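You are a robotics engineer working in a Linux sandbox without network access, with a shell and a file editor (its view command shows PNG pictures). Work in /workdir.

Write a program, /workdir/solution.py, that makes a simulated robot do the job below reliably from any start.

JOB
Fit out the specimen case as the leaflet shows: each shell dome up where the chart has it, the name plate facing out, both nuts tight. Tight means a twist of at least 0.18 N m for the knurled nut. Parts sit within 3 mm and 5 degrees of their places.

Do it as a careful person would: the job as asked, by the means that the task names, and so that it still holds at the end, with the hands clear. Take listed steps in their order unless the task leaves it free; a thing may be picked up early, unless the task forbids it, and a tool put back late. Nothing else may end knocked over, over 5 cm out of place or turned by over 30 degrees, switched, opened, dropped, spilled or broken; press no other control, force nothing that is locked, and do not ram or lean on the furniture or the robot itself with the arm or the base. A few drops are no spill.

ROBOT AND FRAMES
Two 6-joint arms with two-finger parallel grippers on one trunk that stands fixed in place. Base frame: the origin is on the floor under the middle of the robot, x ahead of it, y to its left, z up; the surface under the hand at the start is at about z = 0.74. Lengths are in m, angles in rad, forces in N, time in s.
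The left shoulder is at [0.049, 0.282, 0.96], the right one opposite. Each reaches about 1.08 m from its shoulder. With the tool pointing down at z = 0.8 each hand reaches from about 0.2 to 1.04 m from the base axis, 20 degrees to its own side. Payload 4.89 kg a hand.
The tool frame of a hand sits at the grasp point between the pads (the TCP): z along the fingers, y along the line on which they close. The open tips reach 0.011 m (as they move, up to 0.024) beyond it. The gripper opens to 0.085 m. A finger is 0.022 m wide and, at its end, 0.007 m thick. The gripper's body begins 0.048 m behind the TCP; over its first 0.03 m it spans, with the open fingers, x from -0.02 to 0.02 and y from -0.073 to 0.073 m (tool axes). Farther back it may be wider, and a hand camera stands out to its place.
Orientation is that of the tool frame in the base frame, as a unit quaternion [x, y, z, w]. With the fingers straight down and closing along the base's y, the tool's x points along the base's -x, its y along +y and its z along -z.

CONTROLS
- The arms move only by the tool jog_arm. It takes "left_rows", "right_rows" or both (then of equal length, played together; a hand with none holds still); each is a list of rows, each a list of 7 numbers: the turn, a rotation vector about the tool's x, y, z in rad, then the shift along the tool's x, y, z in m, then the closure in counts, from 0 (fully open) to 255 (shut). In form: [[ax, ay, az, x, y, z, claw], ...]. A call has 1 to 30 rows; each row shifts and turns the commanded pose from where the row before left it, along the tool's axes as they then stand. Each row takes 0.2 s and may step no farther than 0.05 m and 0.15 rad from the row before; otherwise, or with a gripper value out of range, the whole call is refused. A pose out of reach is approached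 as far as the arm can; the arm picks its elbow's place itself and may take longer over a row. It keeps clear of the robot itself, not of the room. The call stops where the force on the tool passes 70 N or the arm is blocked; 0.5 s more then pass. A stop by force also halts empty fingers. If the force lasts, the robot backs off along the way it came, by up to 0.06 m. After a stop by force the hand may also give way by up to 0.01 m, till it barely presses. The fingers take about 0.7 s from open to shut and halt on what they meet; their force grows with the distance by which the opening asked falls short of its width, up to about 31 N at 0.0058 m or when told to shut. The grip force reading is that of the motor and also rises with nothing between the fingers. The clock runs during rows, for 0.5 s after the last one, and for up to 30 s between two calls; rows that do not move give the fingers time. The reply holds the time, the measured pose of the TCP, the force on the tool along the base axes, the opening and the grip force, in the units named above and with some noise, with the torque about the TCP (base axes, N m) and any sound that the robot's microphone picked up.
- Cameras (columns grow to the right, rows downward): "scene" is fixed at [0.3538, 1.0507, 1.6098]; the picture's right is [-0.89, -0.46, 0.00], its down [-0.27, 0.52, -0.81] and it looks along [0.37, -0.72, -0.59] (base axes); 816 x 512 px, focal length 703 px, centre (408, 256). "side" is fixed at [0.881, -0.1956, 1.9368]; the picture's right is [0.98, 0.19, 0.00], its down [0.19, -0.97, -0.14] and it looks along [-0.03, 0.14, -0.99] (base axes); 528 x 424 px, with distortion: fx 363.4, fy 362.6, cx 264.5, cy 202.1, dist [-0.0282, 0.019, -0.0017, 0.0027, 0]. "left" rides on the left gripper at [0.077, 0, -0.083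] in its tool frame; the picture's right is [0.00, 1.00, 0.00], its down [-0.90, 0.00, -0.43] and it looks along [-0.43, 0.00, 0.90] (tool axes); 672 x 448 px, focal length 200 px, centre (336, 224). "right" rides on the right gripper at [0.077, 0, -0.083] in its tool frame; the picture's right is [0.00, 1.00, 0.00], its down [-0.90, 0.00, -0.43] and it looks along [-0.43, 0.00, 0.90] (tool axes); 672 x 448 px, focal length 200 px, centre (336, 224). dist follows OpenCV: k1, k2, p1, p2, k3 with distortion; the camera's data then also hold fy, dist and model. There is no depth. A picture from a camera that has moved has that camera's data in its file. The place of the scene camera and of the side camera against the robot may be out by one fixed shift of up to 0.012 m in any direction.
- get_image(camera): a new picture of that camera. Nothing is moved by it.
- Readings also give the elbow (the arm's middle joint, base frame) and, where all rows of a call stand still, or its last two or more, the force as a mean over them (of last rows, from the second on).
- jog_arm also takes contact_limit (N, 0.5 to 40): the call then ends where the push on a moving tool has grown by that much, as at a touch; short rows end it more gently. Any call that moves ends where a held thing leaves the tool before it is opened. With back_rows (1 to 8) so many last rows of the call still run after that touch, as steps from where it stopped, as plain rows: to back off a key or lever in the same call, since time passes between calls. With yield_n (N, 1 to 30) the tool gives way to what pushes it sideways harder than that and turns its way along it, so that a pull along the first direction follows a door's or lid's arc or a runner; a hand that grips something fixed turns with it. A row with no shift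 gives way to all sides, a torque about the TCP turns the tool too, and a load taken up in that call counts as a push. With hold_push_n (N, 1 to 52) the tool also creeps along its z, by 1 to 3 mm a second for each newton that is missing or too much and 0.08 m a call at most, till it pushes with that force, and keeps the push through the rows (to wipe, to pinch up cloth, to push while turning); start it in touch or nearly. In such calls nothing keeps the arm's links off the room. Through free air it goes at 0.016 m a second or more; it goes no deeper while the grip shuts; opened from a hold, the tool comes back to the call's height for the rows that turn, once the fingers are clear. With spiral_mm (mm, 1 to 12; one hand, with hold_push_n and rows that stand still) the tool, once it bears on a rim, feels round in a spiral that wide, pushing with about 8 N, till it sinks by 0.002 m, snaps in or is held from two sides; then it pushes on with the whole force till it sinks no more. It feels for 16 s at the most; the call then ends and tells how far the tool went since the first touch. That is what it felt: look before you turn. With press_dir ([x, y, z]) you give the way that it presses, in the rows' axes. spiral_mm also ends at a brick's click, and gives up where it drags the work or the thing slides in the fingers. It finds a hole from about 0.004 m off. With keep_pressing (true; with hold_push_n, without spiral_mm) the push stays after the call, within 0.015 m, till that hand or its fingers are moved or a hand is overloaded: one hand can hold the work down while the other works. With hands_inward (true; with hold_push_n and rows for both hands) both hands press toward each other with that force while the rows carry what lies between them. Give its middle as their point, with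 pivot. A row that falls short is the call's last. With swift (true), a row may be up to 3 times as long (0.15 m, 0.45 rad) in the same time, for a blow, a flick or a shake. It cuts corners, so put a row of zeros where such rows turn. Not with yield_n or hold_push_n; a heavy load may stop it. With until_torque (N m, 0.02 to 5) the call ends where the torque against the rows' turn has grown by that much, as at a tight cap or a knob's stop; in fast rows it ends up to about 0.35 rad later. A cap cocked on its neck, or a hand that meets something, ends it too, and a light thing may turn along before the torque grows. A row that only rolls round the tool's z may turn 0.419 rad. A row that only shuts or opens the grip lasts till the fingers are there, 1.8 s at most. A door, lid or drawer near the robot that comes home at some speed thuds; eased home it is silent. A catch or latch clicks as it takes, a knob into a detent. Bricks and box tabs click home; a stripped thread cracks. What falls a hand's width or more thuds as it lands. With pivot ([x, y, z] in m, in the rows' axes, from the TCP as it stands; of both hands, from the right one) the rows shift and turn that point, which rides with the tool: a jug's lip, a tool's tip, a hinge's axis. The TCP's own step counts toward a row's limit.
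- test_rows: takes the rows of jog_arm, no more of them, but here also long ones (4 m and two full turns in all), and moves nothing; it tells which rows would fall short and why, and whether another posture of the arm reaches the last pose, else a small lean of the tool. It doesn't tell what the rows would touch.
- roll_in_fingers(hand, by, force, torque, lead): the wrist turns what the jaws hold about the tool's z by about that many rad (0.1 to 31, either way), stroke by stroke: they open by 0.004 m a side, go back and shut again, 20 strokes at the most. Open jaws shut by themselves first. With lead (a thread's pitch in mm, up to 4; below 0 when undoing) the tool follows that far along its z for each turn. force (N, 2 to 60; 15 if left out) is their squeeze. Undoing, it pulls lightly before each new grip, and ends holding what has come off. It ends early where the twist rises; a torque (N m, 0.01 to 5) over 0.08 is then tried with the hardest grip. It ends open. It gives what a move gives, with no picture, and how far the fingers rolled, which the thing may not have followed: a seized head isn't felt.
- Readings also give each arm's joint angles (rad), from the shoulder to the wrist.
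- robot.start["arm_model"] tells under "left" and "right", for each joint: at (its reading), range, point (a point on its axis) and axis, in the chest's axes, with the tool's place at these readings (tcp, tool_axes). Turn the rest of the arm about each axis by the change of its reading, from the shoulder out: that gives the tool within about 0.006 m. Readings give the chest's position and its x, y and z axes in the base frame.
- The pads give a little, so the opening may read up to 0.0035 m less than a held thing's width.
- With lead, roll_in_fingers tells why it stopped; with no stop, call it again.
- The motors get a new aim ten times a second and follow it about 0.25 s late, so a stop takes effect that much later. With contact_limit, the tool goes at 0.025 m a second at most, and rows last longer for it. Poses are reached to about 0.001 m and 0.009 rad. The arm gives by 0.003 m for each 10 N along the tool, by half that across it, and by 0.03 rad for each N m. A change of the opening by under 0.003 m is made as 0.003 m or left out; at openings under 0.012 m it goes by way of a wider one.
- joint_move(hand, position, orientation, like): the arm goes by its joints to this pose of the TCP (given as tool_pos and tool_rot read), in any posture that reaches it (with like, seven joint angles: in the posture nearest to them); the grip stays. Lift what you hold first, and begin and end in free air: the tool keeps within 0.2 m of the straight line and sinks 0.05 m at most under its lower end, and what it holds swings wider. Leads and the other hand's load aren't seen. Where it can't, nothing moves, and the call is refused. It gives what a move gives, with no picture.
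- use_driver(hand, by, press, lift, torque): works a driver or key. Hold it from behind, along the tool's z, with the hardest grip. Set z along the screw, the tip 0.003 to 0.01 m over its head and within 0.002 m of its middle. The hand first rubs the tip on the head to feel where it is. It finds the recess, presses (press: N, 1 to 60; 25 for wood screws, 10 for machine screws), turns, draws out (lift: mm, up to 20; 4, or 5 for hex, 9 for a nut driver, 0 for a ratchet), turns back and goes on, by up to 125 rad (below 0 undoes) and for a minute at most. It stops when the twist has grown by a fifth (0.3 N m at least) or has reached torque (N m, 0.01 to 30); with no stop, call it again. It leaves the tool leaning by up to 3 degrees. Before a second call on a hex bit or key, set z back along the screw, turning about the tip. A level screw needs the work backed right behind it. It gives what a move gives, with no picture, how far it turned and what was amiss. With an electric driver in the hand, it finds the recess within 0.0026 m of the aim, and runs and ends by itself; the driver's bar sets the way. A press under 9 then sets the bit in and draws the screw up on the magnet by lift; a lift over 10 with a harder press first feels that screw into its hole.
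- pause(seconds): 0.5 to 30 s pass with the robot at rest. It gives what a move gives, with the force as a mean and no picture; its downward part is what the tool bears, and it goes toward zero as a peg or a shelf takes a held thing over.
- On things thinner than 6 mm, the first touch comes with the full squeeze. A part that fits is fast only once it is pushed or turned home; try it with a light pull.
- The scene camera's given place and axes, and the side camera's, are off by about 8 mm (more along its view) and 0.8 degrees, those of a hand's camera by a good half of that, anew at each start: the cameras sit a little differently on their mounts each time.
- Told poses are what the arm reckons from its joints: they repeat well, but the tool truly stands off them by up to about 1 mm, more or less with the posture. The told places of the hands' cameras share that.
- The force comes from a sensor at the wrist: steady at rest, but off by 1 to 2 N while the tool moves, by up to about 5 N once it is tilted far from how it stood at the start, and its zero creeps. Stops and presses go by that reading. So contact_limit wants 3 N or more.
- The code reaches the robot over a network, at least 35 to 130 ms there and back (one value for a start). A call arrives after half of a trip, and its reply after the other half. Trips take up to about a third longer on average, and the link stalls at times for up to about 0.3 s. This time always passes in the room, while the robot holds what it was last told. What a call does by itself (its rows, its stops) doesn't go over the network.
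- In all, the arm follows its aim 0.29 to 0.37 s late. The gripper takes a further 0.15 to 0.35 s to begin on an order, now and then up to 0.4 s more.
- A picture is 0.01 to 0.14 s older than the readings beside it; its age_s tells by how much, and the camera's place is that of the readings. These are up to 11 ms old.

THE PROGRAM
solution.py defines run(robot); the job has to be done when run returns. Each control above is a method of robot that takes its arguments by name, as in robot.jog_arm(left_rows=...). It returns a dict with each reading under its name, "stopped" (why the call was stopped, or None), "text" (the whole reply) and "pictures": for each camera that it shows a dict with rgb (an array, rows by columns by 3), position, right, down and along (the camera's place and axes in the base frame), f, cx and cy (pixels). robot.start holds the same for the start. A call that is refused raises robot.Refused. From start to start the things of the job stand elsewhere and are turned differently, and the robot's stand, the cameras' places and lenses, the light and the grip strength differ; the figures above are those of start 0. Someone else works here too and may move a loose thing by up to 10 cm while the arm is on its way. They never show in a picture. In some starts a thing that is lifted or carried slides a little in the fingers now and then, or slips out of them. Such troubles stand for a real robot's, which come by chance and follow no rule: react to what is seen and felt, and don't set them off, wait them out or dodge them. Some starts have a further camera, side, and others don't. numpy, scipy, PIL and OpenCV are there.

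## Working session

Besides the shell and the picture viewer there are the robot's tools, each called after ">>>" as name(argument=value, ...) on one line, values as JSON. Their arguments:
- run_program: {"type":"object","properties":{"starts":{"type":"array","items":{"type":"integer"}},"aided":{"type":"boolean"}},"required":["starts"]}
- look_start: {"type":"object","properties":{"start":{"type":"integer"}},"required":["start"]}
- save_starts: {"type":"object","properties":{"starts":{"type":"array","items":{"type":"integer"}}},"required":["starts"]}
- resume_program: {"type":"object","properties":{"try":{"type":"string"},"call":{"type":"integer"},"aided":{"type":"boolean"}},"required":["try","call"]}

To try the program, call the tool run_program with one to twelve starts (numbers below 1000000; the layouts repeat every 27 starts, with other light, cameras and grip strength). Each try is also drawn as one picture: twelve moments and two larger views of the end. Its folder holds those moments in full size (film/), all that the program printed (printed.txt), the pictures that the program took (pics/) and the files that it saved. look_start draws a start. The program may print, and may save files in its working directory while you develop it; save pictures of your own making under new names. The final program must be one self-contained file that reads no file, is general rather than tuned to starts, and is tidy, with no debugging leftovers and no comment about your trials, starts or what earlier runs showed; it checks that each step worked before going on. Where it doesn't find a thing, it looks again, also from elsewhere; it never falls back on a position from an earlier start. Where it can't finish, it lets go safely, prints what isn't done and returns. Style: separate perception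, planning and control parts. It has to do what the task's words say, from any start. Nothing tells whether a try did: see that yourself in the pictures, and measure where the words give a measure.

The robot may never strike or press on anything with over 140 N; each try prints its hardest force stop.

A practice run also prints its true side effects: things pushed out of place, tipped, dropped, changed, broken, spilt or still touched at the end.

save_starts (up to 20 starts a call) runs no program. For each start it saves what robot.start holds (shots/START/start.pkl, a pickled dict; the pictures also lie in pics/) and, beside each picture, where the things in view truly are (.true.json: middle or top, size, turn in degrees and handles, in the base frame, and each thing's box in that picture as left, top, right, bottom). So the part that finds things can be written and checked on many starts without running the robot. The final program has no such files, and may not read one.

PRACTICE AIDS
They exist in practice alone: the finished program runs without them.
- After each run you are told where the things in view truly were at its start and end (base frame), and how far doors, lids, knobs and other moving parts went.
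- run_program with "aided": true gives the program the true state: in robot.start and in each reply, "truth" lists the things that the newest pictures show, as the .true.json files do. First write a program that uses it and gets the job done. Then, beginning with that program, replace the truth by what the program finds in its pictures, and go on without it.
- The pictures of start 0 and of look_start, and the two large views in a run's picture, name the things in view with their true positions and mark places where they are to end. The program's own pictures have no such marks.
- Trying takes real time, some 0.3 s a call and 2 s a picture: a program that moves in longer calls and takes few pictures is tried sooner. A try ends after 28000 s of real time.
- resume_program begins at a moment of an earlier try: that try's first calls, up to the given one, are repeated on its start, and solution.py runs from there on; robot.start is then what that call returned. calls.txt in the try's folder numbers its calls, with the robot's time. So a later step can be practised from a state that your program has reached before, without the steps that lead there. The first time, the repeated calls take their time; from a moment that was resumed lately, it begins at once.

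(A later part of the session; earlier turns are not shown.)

```bash
cd /workdir/dev; cat src/d_shells.py
```

```text
# ---- Shells and nuts.


def appearance(colours):
    return np.stack([colours.mean(axis=-1), redness(colours), yellowness(colours)], axis=-1)


def disc(inner, outer, step):
    half = int(outer / step)
    radius = np.hypot(*np.mgrid[-half:half + 1, -half:half + 1]) * step
    kernel = ((radius >= inner) & (radius <= outer)).astype(np.float32)
    return kernel / kernel.sum()


def mean_over(image, kernel):
    return cv2.filter2D(image.astype(np.float32), -1, kernel, borderType=cv2.BORDER_CONSTANT)


def colour_match(looks, shell):
    """Near 1 where the colour is the shell's, allowing for shade and for paler or deeper tints; 0 for the table's."""
    colour = np.array(shell.colour)
    spread = np.array([0.16, 0.04, 0.04]) + 0.2 * abs(colour) + 0.08 * np.hypot(*colour[1:])
    match, plain = (np.exp(-0.25 * (((seen - colour) / spread) ** 2).sum(axis=-1)) for seen in (looks, 0))
    return np.maximum(match - plain, 0) / (1 - plain)


def bare_table(looks):
    return (abs(looks[..., 0] + 0.1) < 0.35) & (abs(looks[..., 1]) < 0.06) & (abs(looks[..., 2] - 0.02) < 0.09)


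def find_shells(views, shells, blank):
    """Rough places of those of the shells that lie on the table: spots of their colour with bare table round them."""
    grid = Grid((0.56, -0.7), (1.12, 0.7), 2 * MM)
    core, halo = disc(0, 10 * MM, grid.step), disc(28 * MM, 35 * MM, grid.step)
    points = grid.points(TABLE + 8 * MM)
    scores, count = np.zeros((len(shells), *points.shape[:2])), 0.4
    for view in views:
        colours, valid = top_down(view, grid, TABLE + 8 * MM)
        valid &= ~hidden_behind(points.reshape(-1, 3), view.pose[:3, 3], blank, -3 * MM).reshape(valid.shape)
        bare = (bare_table(appearance(cv2.blur(colours, (3, 3)))) & valid)[..., None]
        around = mean_over(colours * bare, halo) / (mean_over(bare, halo)[..., None] + 0.05)
        looks = appearance(np.log(mean_over(np.exp(colours), core).clip(1e-3)) - around)
        alone = mean_over(bare, halo) / np.maximum(mean_over(valid, halo), 0.4)
        nearness = np.minimum(1, 0.3 / np.linalg.norm(points - view.pose[:3, 3], axis=2))
        weight = (mean_over(valid, core) > 0.95) * nearness
        scores += [weight * alone * ndimage.maximum_filter(colour_match(looks, shell), 3) for shell in shells]
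        count = count + weight
    scores = ndimage.gaussian_filter(scores / count, (0, 2, 2))
    best = scores.max(axis=0)
    cells = np.argwhere((best == ndimage.maximum_filter(best, 21)) & (best > 0.08))
    table = ndimage.maximum_filter(scores, (1, 7, 7))[:, cells[:, 0], cells[:, 1]]
    return {shells[k]: flat(*grid.place(*cells[j]), 0, TABLE)
            for k, j in zip(*linear_sum_assignment(-table)) if table[k, j] > 0.08}


COLOUR_OVER_SHADE = appearance(np.eye(3)) * (0.35, 0.7, 0.7)


def shell_pattern(shell, scale=0.96, tint_weight=0.5, emphasis=np.eye(3)):
    colour = np.array(shell.colour) * (0.5, 1, 1)

    def tint(colours):
        looks = appearance(cv2.GaussianBlur(colours, (0, 0), 1.0)) * (0.5, 1, 1)
        along = looks @ colour / (colour @ colour)
        across = np.linalg.norm(looks - along[..., None] * colour, axis=-1) / np.linalg.norm(colour)
        return 0.5 * (along - 0.7 * across)

    outline = shell.outline(scale, 150)
    tangents = np.roll(outline, -1, axis=0) - np.roll(outline, 1, axis=0)
    return Pattern(0.3 * shell.height * MM, [np.c_[outline, tangents]], tint,
                   [shell.outline(share, 120) for share in (0.6, 0.7, 0.8, 0.9)],
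                   [shell.outline(share, 120) for share in (1.04, 1.12, 1.2)], tint_weight, emphasis)


def fit_rim(view, shell, pose):
    """Moves a shell's outline to where, along each normal, the colour inside gives way to the colour outside."""
    outline, across, swell = shell.outline(1, 90), np.linspace(-3, 3, 25) * MM, -0.5 * MM
    tangents = np.roll(outline, -1, axis=0) - np.roll(outline, 1, axis=0)
    tangents /= np.linalg.norm(tangents, axis=1, keepdims=True)
    normals, scales = tangents[:, ::-1] * (1, -1), np.array([2 * MM, 2 * MM, 0.1, 2 * MM])
    slopes = np.c_[normals, -(outline * tangents).sum(axis=1), np.ones(len(outline))] * scales
    for _ in range(3):
        points = outline[:, None] + normals[:, None] * (across + swell)[:, None]
        points = apply(pose, np.insert(points, 2, 0.3 * shell.height * MM, axis=2))
        colours = np.log(np.maximum(view.sample(view.project(points)), 0) + 8) @ COLOUR_OVER_SHADE
        inside, outside = (ndimage.median_filter(np.median(part, axis=1), (19, 1), mode="wrap")[:, None]
                           for part in (colours[:, :7], colours[:, -7:]))
        contrast = ((inside - outside) ** 2).sum(axis=2) + 1e-6
        share = np.clip(((colours - outside) * (inside - outside)).sum(axis=2) / contrast, 0, 1)
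        rim, weights = (share[:, 4:-4].mean(axis=1) - 0.5) * 4.25 * MM, np.minimum(contrast / np.median(contrast), 1)
        *step, growth = solve_robustly(lambda u: (slopes @ u - rim) / MM, weights[:, 0], 4, 0.35) * scales
        pose, swell = pose @ flat(*step), swell + growth
    return pose


def colour_at(view, shell, pose):
    """How the middle of a shell at that pose looks against the table."""
    core = np.vstack([shell.outline(share, 40) for share in np.linspace(0.15, 0.75, 5)])
    pixels = view.project(apply(pose, np.insert(core, 2, 0.6 * shell.height * MM, axis=1)))
    return appearance(np.log(np.maximum(view.sample(pixels[None])[0], 0).mean(axis=0) + 8) - view.table_colour())


def clearly_other(looks, shell):
    """Whether a colour is much nearer to that of another shell."""
    gaps = {other: np.linalg.norm((looks - other.colour) * (0.3, 1, 1)) for other in SHELLS.values()}
    return gaps[shell] > min(gaps.values()) + 0.2


def locate_piece(view, piece, rough, radius, blank):
    """The pose of a piece that lies within that radius of the rough one, and the score of the match.

    The colour tells which piece it is; the rim alone tells exactly where, since shade misleads the colour.
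    A nut may glare white, so where it is expected its shape is enough.
    """
    def slide(pattern, grid, yaws):
        return slide_pattern(pattern, [view], grid, yaws, blank * (grid is wide), rough[2, 3])

    def nut_near(place):
        nut, match = slide_nut([view], Grid.around(place, 36 * MM, 0.5 * MM), (), rough[2, 3])
        return nut, match - ANY_ROUND_THING

    wide = Grid.around(rough, radius + 32 * MM, 1.2 * MM)
    if piece in NUTS:
        nut, match = nut_near(slide_nut([view], wide, blank, rough[2, 3])[0])
        return nut, match + 0.3 * (distance(nut, rough) < 4 * MM)
    yaws = np.arange(0, 360 / piece.arms if piece.arms else 180 if piece.oblong else 1, 6) * DEG
    for _ in range(3):
        pose, score = slide(shell_pattern(piece), wide, yaws)
        (nut, match), looks = nut_near(pose), colour_at(view, piece, pose)
        if not (clearly_other(looks, piece) or match > 0.5 and distance(nut, pose) < 0.015):
            break
        blank = [*blank, Body(NUTS[0].bulk, pose)]
    else:
        return pose, 0.0
    score += 0.25 * max(colour_match(looks, piece) - 0.3, 0) + 0.08 * (distance(pose, rough) < 8 * MM)
    near = Grid.around(pose, piece.length * MM / 2 + 6 * MM, 0.4 * MM)
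    if len(yaws) > 1:
        yaws = yaw_of(slide(shell_pattern(piece, 0.96, 0, COLOUR_OVER_SHADE), near, yaws)[0]) + np.arange(-4, 4.1) * DEG
    rims = [slide(shell_pattern(piece, scale, 0, COLOUR_OVER_SHADE), near, yaws) for scale in (0.92, 0.95, 0.98, 1.01)]
    return fit_rim(view, piece, max(rims, key=itemgetter(1))[0]), score


def brassiness(colours):
    """Positive where the colour is a deeper yellow than that of the rack."""
    return yellowness(colours) - 0.45


ANY_ROUND_THING = 0.45
NUT_PATTERNS = [Pattern(NUT_HEIGHT, [top_edges(NUT, np.eye(4), NUT_HEIGHT)], tint,
                        [ring((0, 0, 0), radius * MM, 40)[0][:, :2] for radius in (6, 8, 10, 12)],
                        [ring((0, 0, 0), radius * MM, 60)[0][:, :2] for radius in (22, 26)])
                for tint in (yellowness, brassiness)]


def slide_nut(views, grid, blank=(), ground=TABLE):
    """The best match of a nut, on the pale table or on the yellow rack."""
    return max((slide_pattern(pattern, views, grid, [0], blank, ground) for pattern in NUT_PATTERNS), key=itemgetter(1))


def find_nuts(views, blank):
    """Rough places of what looks like a nut on the table, the likeliest first."""
    grid, blank, places = Grid((0.58, -0.85), (1.08, 0.45), 1.5 * MM), list(blank), []
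    for _ in range(4):
        pose, score = slide_nut(views, grid, blank)
        if score < 0.5:
            break
        places.append(pose)
        blank.append(Body(NUTS[0].bulk, pose))
    return places


def stands_out(looks):
    """Where the colour is not that of the table, lit or shaded; its shade is yellowish."""
    light, red, yellow = np.moveaxis(looks, -1, 0)
    shade = np.minimum(light, 0)
    return (np.hypot(red + 0.07 * shade, (yellow + 0.25 * shade) / 1.5) > 0.08) | (light < -0.65) | (light > 0.18)


def touching_planes(view, shell, place):
    """Planes through the camera that touch a shell, but not on its shaded near side: outward normals and distances."""
    z, grid, eye = TABLE + shell.height * MM / 2, Grid.around(place, 0.045, 0.5 * MM), view.pose[:3, 3]
    colours, valid = top_down(view, grid, z)
    foreign = stands_out(appearance(cv2.GaussianBlur(colours, (0, 0), 1.5))) & valid
    foreign = ndimage.binary_fill_holes(ndimage.binary_closing(foreign, iterations=2))
    labels, _ = ndimage.label(ndimage.binary_opening(foreign, disc(0, 3 * MM, grid.step)))
    near = np.linalg.norm(grid.points(z)[..., :2] - place[:2, 3], axis=2) < 0.015
    blob = grid.points(z)[labels == np.bincount(labels[near & (labels > 0)], minlength=2)[1:].argmax() + 1, :2]
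    if not len(blob):
        return np.zeros((0, 4))
    outward = ring((0, 0, 0), 1, 24)[0][:, :2]
    planes = np.c_[outward, ((blob - eye[:2]) @ outward.T).max(axis=0) / (eye[2] - z)]
    planes /= np.linalg.norm(planes, axis=1, keepdims=True)
    return np.c_[planes, planes @ eye - 0.5 * MM][planes[:, 2] > -0.1]


def agreement(views, shell, place, roundness):
    """How well the views agree on the markings of a shell, if what it turns up is round (1) or flat (0)."""
    u, v = np.mgrid[-1:1:61j, -1:1:61j]
    radius, agreements = np.hypot(u, v), []
    height = shell.height * np.sqrt(np.maximum(1 - roundness * radius ** 2, 0))
    for lift in (-2, -1, 0, 1):
        surface, markings = apply(place, np.dstack([u * shell.length / 2, v * shell.width / 2, height + lift]) * MM), []
        for view in views:
            light = np.log(np.maximum(view.sample(view.project(surface)), 0) + 8).mean(axis=2)
            detail = cv2.GaussianBlur(light, (0, 0), 1) - cv2.GaussianBlur(light, (0, 0), 3.5)
            detail /= np.sqrt(cv2.GaussianBlur(detail ** 2, (0, 0), 5) + 1e-4)
            markings.append(detail[(radius > 0.35) & (radius < 0.88)])
        agreements.append(np.corrcoef(markings)[0, 1:].mean())
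    return max(0, *agreements)


def shell_attitude(views, shell, place):
    """The pose in which a shell may rest on the table that best fits its silhouettes and markings in the views."""
    domed = agreement(views, shell, place, 1) ** 2 - agreement(views, shell, place, 0) ** 2
    planes = np.vstack([touching_planes(view, shell, place) for view in views])
    normals, spins = planes[:, :3], np.arange(0, 180 if shell.oblong else 72 if shell.arms else 1, 12)
    angles = np.array(list(product(np.arange(0, 360, 12), (0, 105, 118, 130, 145, 160, 172), spins)))
    slopes, dome, best = np.c_[normals[:, :2], np.ones(len(planes))], shell.dome(), (np.inf, place)
    for rotation in Rotation.from_euler("ZYZ", angles, degrees=True).as_matrix():
        points = dome @ rotation.T
        z = TABLE - points[:, 2].min()
        gaps, trust = planes[:, 3] - (points @ normals.T).max(axis=0) - normals[:, 2] * z, np.ones(len(planes))
        for _ in range(4):
            solution = np.linalg.lstsq(slopes * trust[:, None], gaps * trust, rcond=None)[0]
            errors = np.hypot((gaps - slopes @ solution) / MM, 1)
            trust = 1 / errors
        cost = np.log(errors).mean() - 3 * domed * (rotation[2, 2] > 0.5)
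        if cost < best[0]:
            best = cost, rigid(rotation, (*solution[:2], z))
    return best[1]


def holder_shows(views, case_pose):
    """Whether the foot of the brass holder lies before the wall at -y of that pose."""
    holder = np.array([(x, -84, 3) for x in range(-24, 25, 2)]) * MM
    beside = np.array([(s * x, -84, 3) for x in range(50, 76, 2) for s in (1, -1)]) * MM
    votes = []
    for view in views:
        eye = apply(inverse(case_pose), view.pose[:3, 3])
        pixels = [view.project(apply(case_pose, points)) for points in (holder, beside)]
        if eye[1] < -0.085 and min(view.sees(p).mean() for p in pixels) > 0.9:
            tints = [np.median(yellowness(np.log(np.maximum(view.sample(p[None]), 0) + 8))) for p in pixels]
            votes.append(tints[0] - tints[1])
    return bool(votes) and np.median(votes) > 0.25
```

```bash
cd /workdir/dev; cat src/g_job.py | sed -n 1,520p
```

```text
# ======================================================================================
# The job
# ======================================================================================

NEAR_TABLE = np.array([0.02, 0.02, 0.001, 0.003, 0.003, 0.1])
LID_IN_FINGERS = np.array([0.003, 0.003, 0.003, 0.03, 0.02, 0.03])
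LOOKOUTS = {"left": ((0.88, 0.2, 0.92), (0.86, 0.45, 0.95), (0.74, 0.36, 0.92), (0.9, -0.02, 0.98)),
            "right": ((0.74, -0.1, 0.93), (0.88, -0.28, 0.95), (0.74, -0.3, 0.93), (0.9, 0.08, 0.98))}
LID_SLIDES = steps_within((0, 6 * MM, 6 * MM, 6 * DEG, 0, 9 * DEG), (1, 7, 7, 9, 1, 37))


class Job:
    def __init__(self, robot):
        self.left, self.right = Hand(robot, "left"), Hand(robot, "right")
        self.case = self.case_start = self.work = self.lid = self.rack = None
        self.strips, self.in_rack, self.seated, self.empty_places = [], [], [], []
        self.pieces, self.felt, self.accepted, self.on_studs = {}, {}, {}, {}
        self.searched, self.fallen = set(), set()

    # ---- Shared steps

    def park(self, hand):
        pose = tool_pose(0.56, 0.5 * SIDES[hand.side], 0.98)
        if distance(hand.aim, pose) > 0.01:
            hand.opening = OPEN
            hand.travel(pose)

    def take_turn(self, hand):
        """Gets the other hand out of the way."""
        self.park(self.left if hand is self.right else self.right)
        return hand

    def look_from(self, hand, pose):
        hand.opening = OPEN
        hand.travel(pulled_in(hand.side, pose))
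        return hand.look()

    def refit(self, body, view, others=()):
        """Finds the case or the lid again: near where it was, unless it clearly matches better farther off."""
        start, body.freedom, fits = body.pose, NEAR_TABLE, []
        pattern, name = (CASE_PATTERN, "case") if body is self.case else (LID_PATTERN, "lid")
        for wide in (False, True):
            if wide:
                yaws = yaw_of(start) + np.arange(-20, 20.1, 1.5) * DEG
                body.pose, _ = slide_pattern(pattern, [view], Grid.around(start, 0.33, 2 * MM), yaws, (), start[2, 3])
            fit([body, *others], [view], (6, 4, 2.5, 1.5, 1.5))
            note("refit", name, wide, ps(body.pose), body.support, body.seen, "moved", distance(start, body.pose) / MM)
            if body.seen > 40 and body.support > (0.45 if distance(start, body.pose) < 3 * MM else 0.72):
                fits.append((body.support - 0.08 * wide, at_height(levelled(body.pose), start[2, 3])))
                if body.support > 0.78:
                    break
        body.pose = max(fits, key=itemgetter(0))[1] if fits else start
        if not fits:
            raise Trouble(f"the {name} is not where it was")

    def see_case(self, hand):
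        over = shifted(self.case.pose, (0, 0.1 * SIDES[hand.side], 0))
        self.refit(self.case, self.look_from(hand, look_pose(hand.side, over, 0.2)))

    def find_again(self, body):
        """Finds a strip or the lid that has left its place or the fingers. Returns its uppermost face."""
        self.see_case(self.right)
        for doubt, height in ((0.035, 0.175), (0.07, 0.22)):
            views = [self.look_from(self.right, look_pose("right", shifted(body.pose, (dx, dy, 0)), height + dz))
                     for dx, dy, dz in ((0, 0, 0.025), (0, 0.09, 0), (0, -0.09, 0), (-0.07, 0, 0))]
            face, merit, pose = find_fallen(body, doubt, views, self.in_rack + self.seated)
            note("fallen", FACES[body.shape].index(face), merit, ps(pose), "tilt", turn_vector(levelled(pose)[:3, :3].T @ pose[:3, :3]) / DEG, "from", ps(body.pose))
            if merit > (0.25 if body is self.lid else 0.42):
                break
        else:
            raise Trouble("a part that is not in its place wasn't found")
        if body is not self.lid and face is FACES[body.shape][0]:
            pose = levelled(pose) if body.shape is PLATE else squared(levelled(pose), 0)
        body.pose = pose @ inverse(face.frame)
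        return face

    def fixtures(self):
        return [Body(CASE_BULK, self.case.pose), Body(LID_BULK, self.lid.pose), Body(RACK_BULK, self.rack)]

    def obstacles(self, but=None):
        return ([Body(CASE_BULK, self.case.pose), Body(STUDS_BULK, self.case.pose), Body(LID_RELIEF, self.lid.pose),
                 Body(RACK_BULK, self.rack), *self.in_rack]
                + [body for piece, body in self.pieces.items() if piece is not but])

    def surroundings(self, strip):
        """The obstacles for a fallen strip; in the case, these are its walls and dividers."""
        bulk, *others = self.obstacles()
        return others + ([self.case, *self.seated] if self.in_case(strip.pose) else [bulk])

    def in_case(self, pose):
        return lies_over(pose, self.fixtures()[0])

    def on_ground(self, pose):
        """The level pose on what lies below this one."""
        heights = np.array([TABLE + CASE_FLOOR, self.lid.pose[2, 3] + GLASS_TOP, TABLE + RACK_TOP])
        under = [lies_over(pose, body) for body in self.fixtures()]
        return at_height(levelled(pose), heights[under].max(initial=TABLE))

    # ---- Getting to know the table

    def find_case(self):
        for x, y in ((0.82, -0.08), (0.74, -0.2), (0.8, 0.06), (0.8, -0.35)):
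            view = self.look_from(self.right, tool_pose(x, y, 0.98))
            pose, score = find_pattern(CASE_PATTERN, [view], -90 * DEG)
            note("search", ps(pose), score)
            if score > 0.5:
                return pose, view
        raise Trouble("the case wasn't found")

    def calibrated(self, views, rough):
        case = calibrate(views, rough)
        note("camera", ms(views[0].camera), case.support, ps(case.pose))
        if case.support < 0.75:
            raise Trouble("a camera could not be calibrated")
        return case

    def survey(self):
        self.take_turn(self.right)
        rough, first = self.find_case()
        x, y = rough[:2, 3]
        stations = ((-0.11, -0.32, 0.97, 0), (-0.12, -0.05, 0.89, 0),
                    (-0.13, -0.06, 0.92, -80), (-0.13, 0.02, 0.92, 80))
        views = [first] + [self.look_from(self.right, tool_pose(x + dx, y + dy, z, yaw * DEG))
                           for dx, dy, z, yaw in stations]
        self.case = self.calibrated(views, rough)
        if not holder_shows(views, self.case.pose):
            self.case.pose = self.case.pose @ flat(0, 0, np.pi)

        self.lid = Body(LID, find_pattern(LID_PATTERN, views[:1], -90 * DEG, [self.case])[0], ON_TABLE)
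        self.refit(self.lid, views[0])
        self.case_start, self.work = self.case.pose, self.lid.pose
        self.rack, score = find_pattern(RACK_PATTERN, views[:3], 0, [self.case])
        note("case", ps(self.case.pose), "rack", ps(self.rack), score)
        if score < 0.5:
            raise Trouble("the rack wasn't found")
        self.strips = ([Body(LONG_DIVIDER, self.rack @ RACK_LONG, ON_TABLE / 5)]
                       + [Body(SHORT_DIVIDER, self.rack @ pose, ON_TABLE / 5) for pose in RACK_SHORTS]
                       + [Body(PLATE, self.rack @ RACK_PLATE, ON_TABLE / 5)])
        self.in_rack = list(self.strips)
        fit(self.in_rack, views[:2], (2.5, 2, 1.5))

        self.take_turn(self.left)
        stations = ((-0.12, 0.12, 0.9, 0), (-0.14, 0.12, 0.92, -80), (-0.14, 0.14, 0.92, 70), (-0.11, 0.26, 0.96, 0))
        self.calibrated([self.look_from(self.left, tool_pose(x + dx, y + dy, z, yaw * DEG))
                         for dx, dy, z, yaw in stations], self.case.pose)

    # ---- The lid and the case change places, so that the hands can work upright on the case

    def grip_knob(self, target):
        """Grips the lid such that the hand can bring it to the target."""
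        hand = self.take_turn(self.right)
        height = self.lid.pose[2, 3] - TABLE
        if min(abs(height), abs(height - CASE_TOP)) > 2 * MM:
            self.find_again(self.lid)
        else:
            self.refit(self.lid, self.look_from(hand, look_pose("right", self.lid.pose, 0.19 + height)))
        grip = first_in_reach("right", knob_grips(), [self.lid.pose, target], 0.05)
        if grip is None:
            raise Trouble("the lid is out of reach")
        hand.opening = 0.04
        hand.travel(raised(self.lid.pose @ grip, 0.025), CLEAR_Z + 0.02)
        if hand.touch(self.lid.pose @ grip) > 4 * MM:
            raise Trouble("the fingers met the lid from above")
        hand.grasp(self.lid, 19 * MM, 26 * MM)
        return hand

    def drag_case(self, target):
        hand, start = self.left, squared(self.case.pose)
        grip = first_in_reach("left", wall_grips(), [start, target], 0.03)
        if grip is None:
            raise Trouble("the case is out of reach")
        hand.opening = 0.03
        hand.travel(raised(start @ grip, 0.03))
        if hand.touch(start @ grip) < 3 * MM:
            with suppress(Trouble):
                hand.grasp(self.case, 7 * MM, 15 * MM)
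                hand.move(target @ grip, step=0.01, contact_limit=12)
            hand.set_opening(0.03)
            self.case.pose = at_height(levelled(self.case.pose), TABLE)
        hand.rise(0.04)

    def bring_case_near(self):
        hand = self.grip_knob(squared(self.case_start))
        aside = hand.tool_at(shifted(self.work, (0.02, -0.22, 0.066)))
        hand.carry(aside)
        for attempt in range(4):
            self.see_case(self.left)
            hand.set_opening(0)
            hand.check_hold()
            if distance(self.case.pose, self.work) < 0.015:
                break
            if attempt == 3:
                raise Trouble("the case could not be drawn near")
            self.drag_case(self.work)
        self.park(self.left)
        parking = lid_parking(self.case_start, self.case.pose)
        note("work", ps(self.work), "case", ps(self.case.pose), "parking", ps(parking))
        hand.carry(raised(hand.tool_at(parking), 0.008))
        hand.touch(raised(hand.tool_at(parking), -0.004), 3)
        hand.set_opening(0.04)
        hand.rise(0.03)
        self.lid.pose = parking

    def recalibrate(self, hand):
        """Sharpens the calibration with pictures from close by."""
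        self.take_turn(hand)
        side = SIDES[hand.side]
        stations = np.array([(0.08, 0.2, 0), (0.04, 0.16, -85), (-0.06, 0.17, 0), (0, 0.16, 85)]) * (side, 1, side)
        views = [self.look_from(hand, look_pose(hand.side, shifted(self.case.pose, (0, dy, 0)), height, yaw * DEG))
                 for dy, height, yaw in stations]
        self.refit(self.case, views[0])
        case = Body(CASE, self.case.pose, ON_TABLE)
        fit([case], views, (3, 2, 1.5, 1.5), remount=True)
        note("camera", ms(hand.camera), case.support, ps(case.pose))
        self.case.pose = (case if case.support > 0.75 else self.calibrated(views, self.case.pose)).pose

    # ---- Dividers and name plate

    def grip_strip(self, hand, strip, grip):
        """Takes a standing strip by its faces."""
        tool = first_in_reach(hand.side, swayed(grip), [strip.pose], 0.03)
        if tool is None:
            raise Trouble("a part is out of reach")
        hand.opening = 0.018
        hand.travel(raised(strip.pose @ tool, 0.022))
        if hand.touch(strip.pose @ tool, step=0.004) > 2 * MM:
            raise Trouble("the fingers met a part from above")
        hand.grasp(strip, 2.5 * MM, 6.5 * MM)
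        hand.load_is_at(hand.pose @ inverse(grip))

    def take_by_edges(self, strip, face):
        hand, width = self.right, strip.shape.boxes[0, 1, 2]
        hand.opening = width + 0.012
        for tool, settled in edge_grips(strip, face, self.surroundings(strip)):
            hand.travel(tool @ flat(0, 0, 0, -0.055))
            short = hand.touch(tool @ flat(0, 0, 0, 0.001), 3)
            note("edges", short / MM)
            if short < 4 * MM:
                hand.rise(0.0004)
                strip.pose = settled
                hand.grasp(strip, width - 4 * MM, width + 3 * MM)
                return
        self.draw_aside(strip, face)
        raise Trouble("the fingers found no room beside a fallen part")

    def draw_aside(self, strip, face):
        """Drags a lying strip with the fingertips."""
        hand, shifts = self.right, drag_way(strip, face, self.surroundings(strip))
        tool = squared(levelled(strip.pose @ face.frame) @ flat(0, 0, 90 * DEG), 0) @ grip_at(0, 0, 0, 0, 0, 0.025)
        note("drag", ps(tool), *(shift / MM for shift in shifts))
        if not shifts or not within_reach("right", raised(tool, 0.055)):
            return
        hand.opening = 0.025
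        hand.travel(raised(tool, 0.055))
        if hand.touch(raised(tool, -0.008), 4) < 0.016:
            hand.move(*(shifted(hand.aim, shift) for shift in shifts), step=0.004, hold_push_n=5)
            strip.pose = shifted(strip.pose, shifts[-1])

    def take_lying(self, strip, face, seat):
        """The right hand lifts a lying strip by its edges and tilts it; the left takes it over by its faces."""
        right, left = self.right, self.left
        if strip.shape is not PLATE:
            front = FACES[strip.shape][1]
            strip.pose, face = strip.pose @ face.frame @ inverse(front.frame), front
        grips = [face_grip(strip, OFF_CENTRE + 0.02 * lean, yaw_of(face.frame), lean) for lean in LEANS]
        grip = first_in_reach("left", grips, [self.case.pose @ seat], 0.05)
        if grip is None:
            raise Trouble("the place for a fallen part is out of reach")
        self.take_by_edges(strip, face)
        right.carry(right.tool_at(HAND_OVER @ inverse(face.frame)))
        left.opening = 0.018
        left.travel(strip.pose @ grip @ flat(0, 0, 0, -0.04))
        left.touch(strip.pose @ grip, step=0.004)
        left.grasp(strip, 2.5 * MM, 10 * MM)
        right.set_opening(right.gap + 0.01)
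        right.go(right.aim @ flat(0, 0, 0, -0.04))
        left.load_is_at(left.pose @ inverse(grip))
        return self.take_turn(left)

    def take_strip(self, strip, seat):
        """Returns the hand that holds the strip by its faces."""
        hand, grip = self.take_turn(self.right), face_grip(strip, GRIP_PLACES[strip.shape][0])
        if strip in self.in_rack:
            view = self.look_from(hand, look_pose("right", strip.pose @ flat(-0.03, 0), 0.175, yaw_of(strip.pose)))
            fit(self.in_rack, [view], (3, 2, 1.5, 1.5))
            note("rack fit", ps(strip.pose), strip.support)
        undisturbed = strip in self.in_rack and strip.support > 0.55
        self.in_rack = [other for other in self.in_rack if other is not strip]
        if not undisturbed:
            self.fallen.add(strip)
            face = self.find_again(strip)
            if face is not FACES[strip.shape][0]:
                return self.take_lying(strip, face, seat)
            grip = roomiest_grip(strip, self.surroundings(strip))
        self.grip_strip(hand, strip, grip)
        hand.rise(0.015, 0.008)
        return hand

    def reject_inverted(self, hand):
        self.carry_off(hand, 25 * DEG)
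        self.set_down(hand)
        raise Trouble("a divider was upside down, and was laid on its side")

    def line_up(self, hand, seat, tolerance, landmark=None):
        """Corrects the hand until a picture shows its load in line with the seat, a pose in the case."""
        for _ in range(4):
            hand.check_hold()
            part, view = hand.load, hand.look()
            part.pose = view.tool @ hand.in_hand
            if part is self.lid:
                hunt(part, view, LID_SLIDES, KNOB_MIDDLE)
            self.refit(self.case, view, [part, *self.seated])
            if part is not self.lid:
                part.pose = strip_in_fingers(view, part, landmark)
            if part.shape is LONG_DIVIDER and part in self.fallen and not notches_show(view, part):
                self.reject_inverted(hand)
            hand.in_hand, place = inverse(view.tool) @ part.pose, self.case.pose @ seat
            off = inverse(place) @ part.pose
            note("part", ps(off), part.support, part.seen, "grip", ps(inverse(hand.in_hand)), "tilt", turn_vector(off[:3, :3])[:2] / DEG)
            if abs(off[:2, 3]).max() < tolerance and abs(yaw_of(off)) < tolerance / 0.12:
                return
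            hand.go(at_height(place, 0) @ inverse(at_height(levelled(part.pose), 0)) @ view.tool)

    def rest_on_walls(self, hand, force):
        """Presses the strip that the hand holds on the walls below, which sets it level in the fingers."""
        if not hand.touch(raised(hand.aim, -0.032), force):
            raise Trouble("a part didn't come to rest on the walls")
        hand.load_is_at(at_height(levelled(hand.pose @ hand.in_hand), TABLE + CASE_TOP))

    def seat_divider(self, hand, seat, landmark):
        """Rubs a divider into its slots."""
        rim, beside = CASE_TOP - CASE_FLOOR, seat @ flat(0, 9 * MM)
        hand.carry(raised(hand.tool_at(self.case.pose @ beside), rim + 0.012))
        divider = hand.load
        divider.freedom = np.zeros(6)
        self.line_up(hand, beside, 1.5 * MM, landmark)
        self.rest_on_walls(hand, 6)
        above = raised(hand.tool_at(self.case.pose @ seat), rim + 0.004)
        hand.go(raised(hand.aim, 0.004), above, step=0.005)
        self.line_up(hand, seat, 0.7 * MM, landmark)
        hand.rise(-0.0055, 0.003)
        for _ in range(3):
            hand.go(*spiral(hand.aim, 2.2 * MM, 3 * MM))
            hand.touch(at_height(hand.aim, above[2, 3] - rim - 0.008), 8, 0.004)
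            hand.check_hold()
            proud = divider.pose[2, 3] - TABLE - CASE_FLOOR
            note("left", proud / MM, "grip", ps(inverse(self.case.pose @ seat) @ hand.pose))
            if proud < 4 * MM:
                hand.set_opening(0.016)
                hand.rise(0.04)
                self.seated.append(Body(divider.shape, self.case.pose @ seat))
                return
            if proud > 18 * MM:
                break
        if abs(proud - DIVIDER_HEIGHT / 2) < 4 * MM and divider.shape is SHORT_DIVIDER:
            self.reject_inverted(hand)
        raise Trouble("a divider didn't go down into its slots")

    def fit_long(self):
        seat = inverse(self.case.pose) @ squared(self.case.pose @ SEAT_LONG, 90 * DEG)
        self.seat_divider(self.take_strip(self.strips[0], seat), seat, -94 * MM)

    def fit_short(self, number):
        seat = sorted(SEAT_SHORTS, key=lambda seat: -(self.case.pose @ seat)[1, 3])[number]
        seat = inverse(self.case.pose) @ squared(self.case.pose @ seat, 0)
        self.seat_divider(self.take_strip(self.strips[1 + number], seat), seat, -72.5 * MM)

    def insert_plate(self, hand):
        """One corner goes down the wall into the holder and on to its end; the other follows, and the plate drops."""
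        over_wall = hand.tool_at(self.case.pose @ OVER_FRONT_WALL)
        x = (inverse(self.case.pose) @ hand.load.pose)[0, 3]
        if hand is self.right and abs(x) > 0.2:
            self.carry_piece(hand, None, over_wall, [shifted(over_wall, np.sign(x) * 0.22 * self.case.pose[:3, 0])])
        else:
            hand.carry(over_wall)
        self.refit(self.case, hand.look(), self.seated)
        hand.go(hand.tool_at(self.case.pose @ OVER_FRONT_WALL))
        self.rest_on_walls(hand, 0.5 * hand.squeeze)

        def corner_at(x, y, z, lean=6 * DEG):
            return hand.tool_at(self.case.pose @ plate_by_corner(x * MM, y * MM, z * MM, lean))

        hand.go(raised(hand.aim, 0.003), corner_at(24.5, -85, 41), corner_at(24.5, -85, 28), step=0.005)
        hand.go(corner_at(24.5, -80.2, 28), step=0.002)
        short = hand.touch(corner_at(24.5, -80.2, 21.5), 6, 0.0015)
        note("corner in", short / MM)
        if short > 1.5 * MM:
            hand.go(corner_at(24.5, -85, 28), corner_at(24.5, -85, 45), step=0.005)
            return False
        for _ in range(3):
            end = 36.7 - hand.touch(corner_at(36, -80.2, 21.5), 3, 0.001) / MM
            if end > 30.2:
                break
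        note("end", end)
        hand.go(corner_at(end, -80.5, 21.5, 0), step=0.001)
        hand.touch(corner_at(end, -80.8, 14, 0), 4, 0.001)
        hand.check_hold()
        note("plate", ps(inverse(self.case.pose @ SEAT_PLATE) @ hand.load.pose))
        hand.rise(0.001)
        hand.set_opening(0.015)
        return True

    def fit_plate(self):
        plate = self.strips[5]
        hand = self.take_strip(plate, SEAT_PLATE)
        for _ in range(4):
            if not self.insert_plate(hand):
                continue
            probe = self.case.pose @ SEAT_PLATE @ grip_at(0, 9 * MM, PLATE_HEIGHT, 0, 0, 0.015)
            hand.go(raised(hand.aim, 0.018), raised(probe, 0.022))
            proud = hand.touch(raised(probe, -0.004), 5) - 4 * MM
            hand.rise(0.03)
            note("proud", proud / MM)
            if proud < -3 * MM:
                raise Trouble("the name plate is not in its holder")
            if proud < 2.5 * MM:
                return
            plate.pose = raised(self.case.pose @ SEAT_PLATE, proud)
            self.grip_strip(hand, plate, grip_at(0, 0, max(31.5 * MM - proud, 17.5 * MM), 0, 0, 4 * MM))
        raise Trouble("the name plate didn't go into its holder")

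    # ---- Shells and nuts

    def loose(self, pieces):
        return [piece for piece in pieces if piece not in self.pieces or not self.in_case(self.pieces[piece].pose)]

    def overview(self, hand, wide):
        """Pictures of the table on a hand's side; a wide overview takes in the middle too."""
        y, side = (self.case.pose if hand is self.left else self.rack)[1, 3], hand.side
        stations = LOOKOUTS[side] if wide else LOOKOUTS[side][:3]
        return [self.look_from(self.take_turn(hand), tool_pose(x, y + dy, z)) for x, dy, z in stations]

    def search(self, pieces):
        """Maps the loose shells or nuts: the first time from their side of the table, then from all sides."""
        own, other = (self.right, self.left) if pieces is NUTS else (self.left, self.right)
        wide, strangers = own in self.searched, [body for piece, body in self.pieces.items() if piece not in pieces]
        blank = self.fixtures() + self.in_rack + self.empty_places + strangers
        views = (self.overview(other, wide) if wide else []) + self.overview(own, wide)
        self.searched.add(own)
        found = (dict(zip(self.loose(NUTS), find_nuts(views, blank))) if pieces is NUTS
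                 else find_shells(views, self.loose(pieces), blank))
        note("found", wide, *(f"{piece.name} {ps(pose)}" for piece, pose in found.items()))
        self.pieces.update({piece: Body(piece.bulk, pose) for piece, pose in found.items()})

    def rummage(self, piece):
        """Looks for a piece in the case and on and about the lid."""
        matches, blank = [], self.backdrop(piece) + list(self.pieces.values()) + self.empty_places
        for body, x in product((self.case, self.lid), (-0.09, 0.09)):
            place = self.on_ground(body.pose @ flat(x, 0))
            view = self.look_from(self.take_turn(self.right), look_pose("right", place, 0.2))
            matches.append(locate_piece(view, piece, place, 0.11, blank))
        pose, score = max(matches, key=itemgetter(1))
        note("rummage", piece.name, ps(pose), score)
        if score > 0.55:
            self.pieces[piece] = Body(piece.bulk, pose)

    def place_of(self, piece):
        if piece not in self.pieces:
            self.search(NUTS if piece in NUTS else list(SHELLS.values()))
        if piece not in self.pieces:
            self.rummage(piece)
        if piece not in self.pieces:
            self.empty_places = []
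            raise Trouble(f"the {piece.name} wasn't found")
        return self.on_ground(self.pieces[piece].pose)

    def backdrop(self, piece):
        """The fitted parts that could be taken for a piece."""
        if piece in NUTS:
            return [Body(LID_RELIEF, self.lid.pose)]
        return [self.case, *self.seated, Body(LID_FITTINGS, self.lid.pose)]

    def sight(self, hand, piece):
        """Finds a piece exactly, from straight above."""
        for _ in range(4):
            rough = self.place_of(piece)
            lean = least_lean(hand.side, rough)
            view = self.look_from(hand, look_pose(hand.side, rough, 0.165 + 0.03 * (lean > 0), 0, lean))
            if piece not in NUTS and self.in_case(rough):
                self.refit(self.case, view, self.seated)
            rims = [rough] + [raised(rough, 0.65 * piece.height * MM)] * (piece in self.fallen)
            others = [body for other, body in self.pieces.items() if other is not piece]
            for radius, hidden in ((0.02, self.backdrop(piece)), (0.11, self.backdrop(piece) + others)):
                pose, score = max((locate_piece(view, piece, rim, radius, hidden) for rim in rims), key=itemgetter(1))
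                note("sight", piece.name, radius, ps(pose), score, "in case", ps(inverse(self.case.pose) @ pose), self.true(piece, pose))
                if score > (0.42 if self.in_case(pose) or piece in self.fallen else 0.5):
                    break
            else:
                break
            self.pieces[piece].pose = self.on_ground(pose)
            if distance(pose, rough) < 0.012:
                return
        self.empty_places = self.empty_places[-1:] + [self.pieces.pop(piece)]
        raise Trouble(f"the {piece.name} is not where it was")

    def feel_down(self, hand, pinch, height):
        """Lowers the open fingers round a piece. Returns how high over the ground they met something."""
        hand.opening = pinch.opening
        tool = raised(pinch.tool, tip_reach(pinch.opening) - tip_reach(pinch.width))
        hand.travel(raised(tool, height))
        short = hand.touch(raised(tool, -0.004), 3) - 0.004
        note("down", "width", pinch.width / MM, "opening", pinch.opening / MM, "room", pinch.room / MM, "high", short / MM, "yaw", tool_yaw(tool) / DEG)
        return short

    def pick_up(self, hand, piece, pinch):
        """Shuts the fingers, which draw the piece to the middle between them."""
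        hand.rise(max(tip_reach(pinch.width) - tip_reach(pinch.opening), 0) + 0.0004)
        across = (pinch.tool[:3, 1] @ (hand.pose - pinch.tool)[:3, 3]) * pinch.tool[:3, 1]
        self.pieces[piece].pose = shifted(pinch.settled, across)
        hand.grasp(self.pieces[piece], 0.7 * piece.height * MM, OPEN)
        note("gap", hand.gap / MM)

    def take_piece(self, hand, piece):
        """Takes a piece that lies in the open. Where the fingers have met something, they don't go again."""
        felt = self.felt.pop(piece, [])
        pinch = table_pinch(hand.side, piece, self.pieces[piece].pose, self.obstacles(piece) + felt, bool(felt))
        if self.feel_down(hand, pinch, 0.045 if felt else 0.03) > 0.005:
            self.felt[piece] = felt + finger_bulks(pinch)
            raise Trouble(f"the fingers met something beside the {piece.name}")
        self.pick_up(hand, piece, pinch)
```

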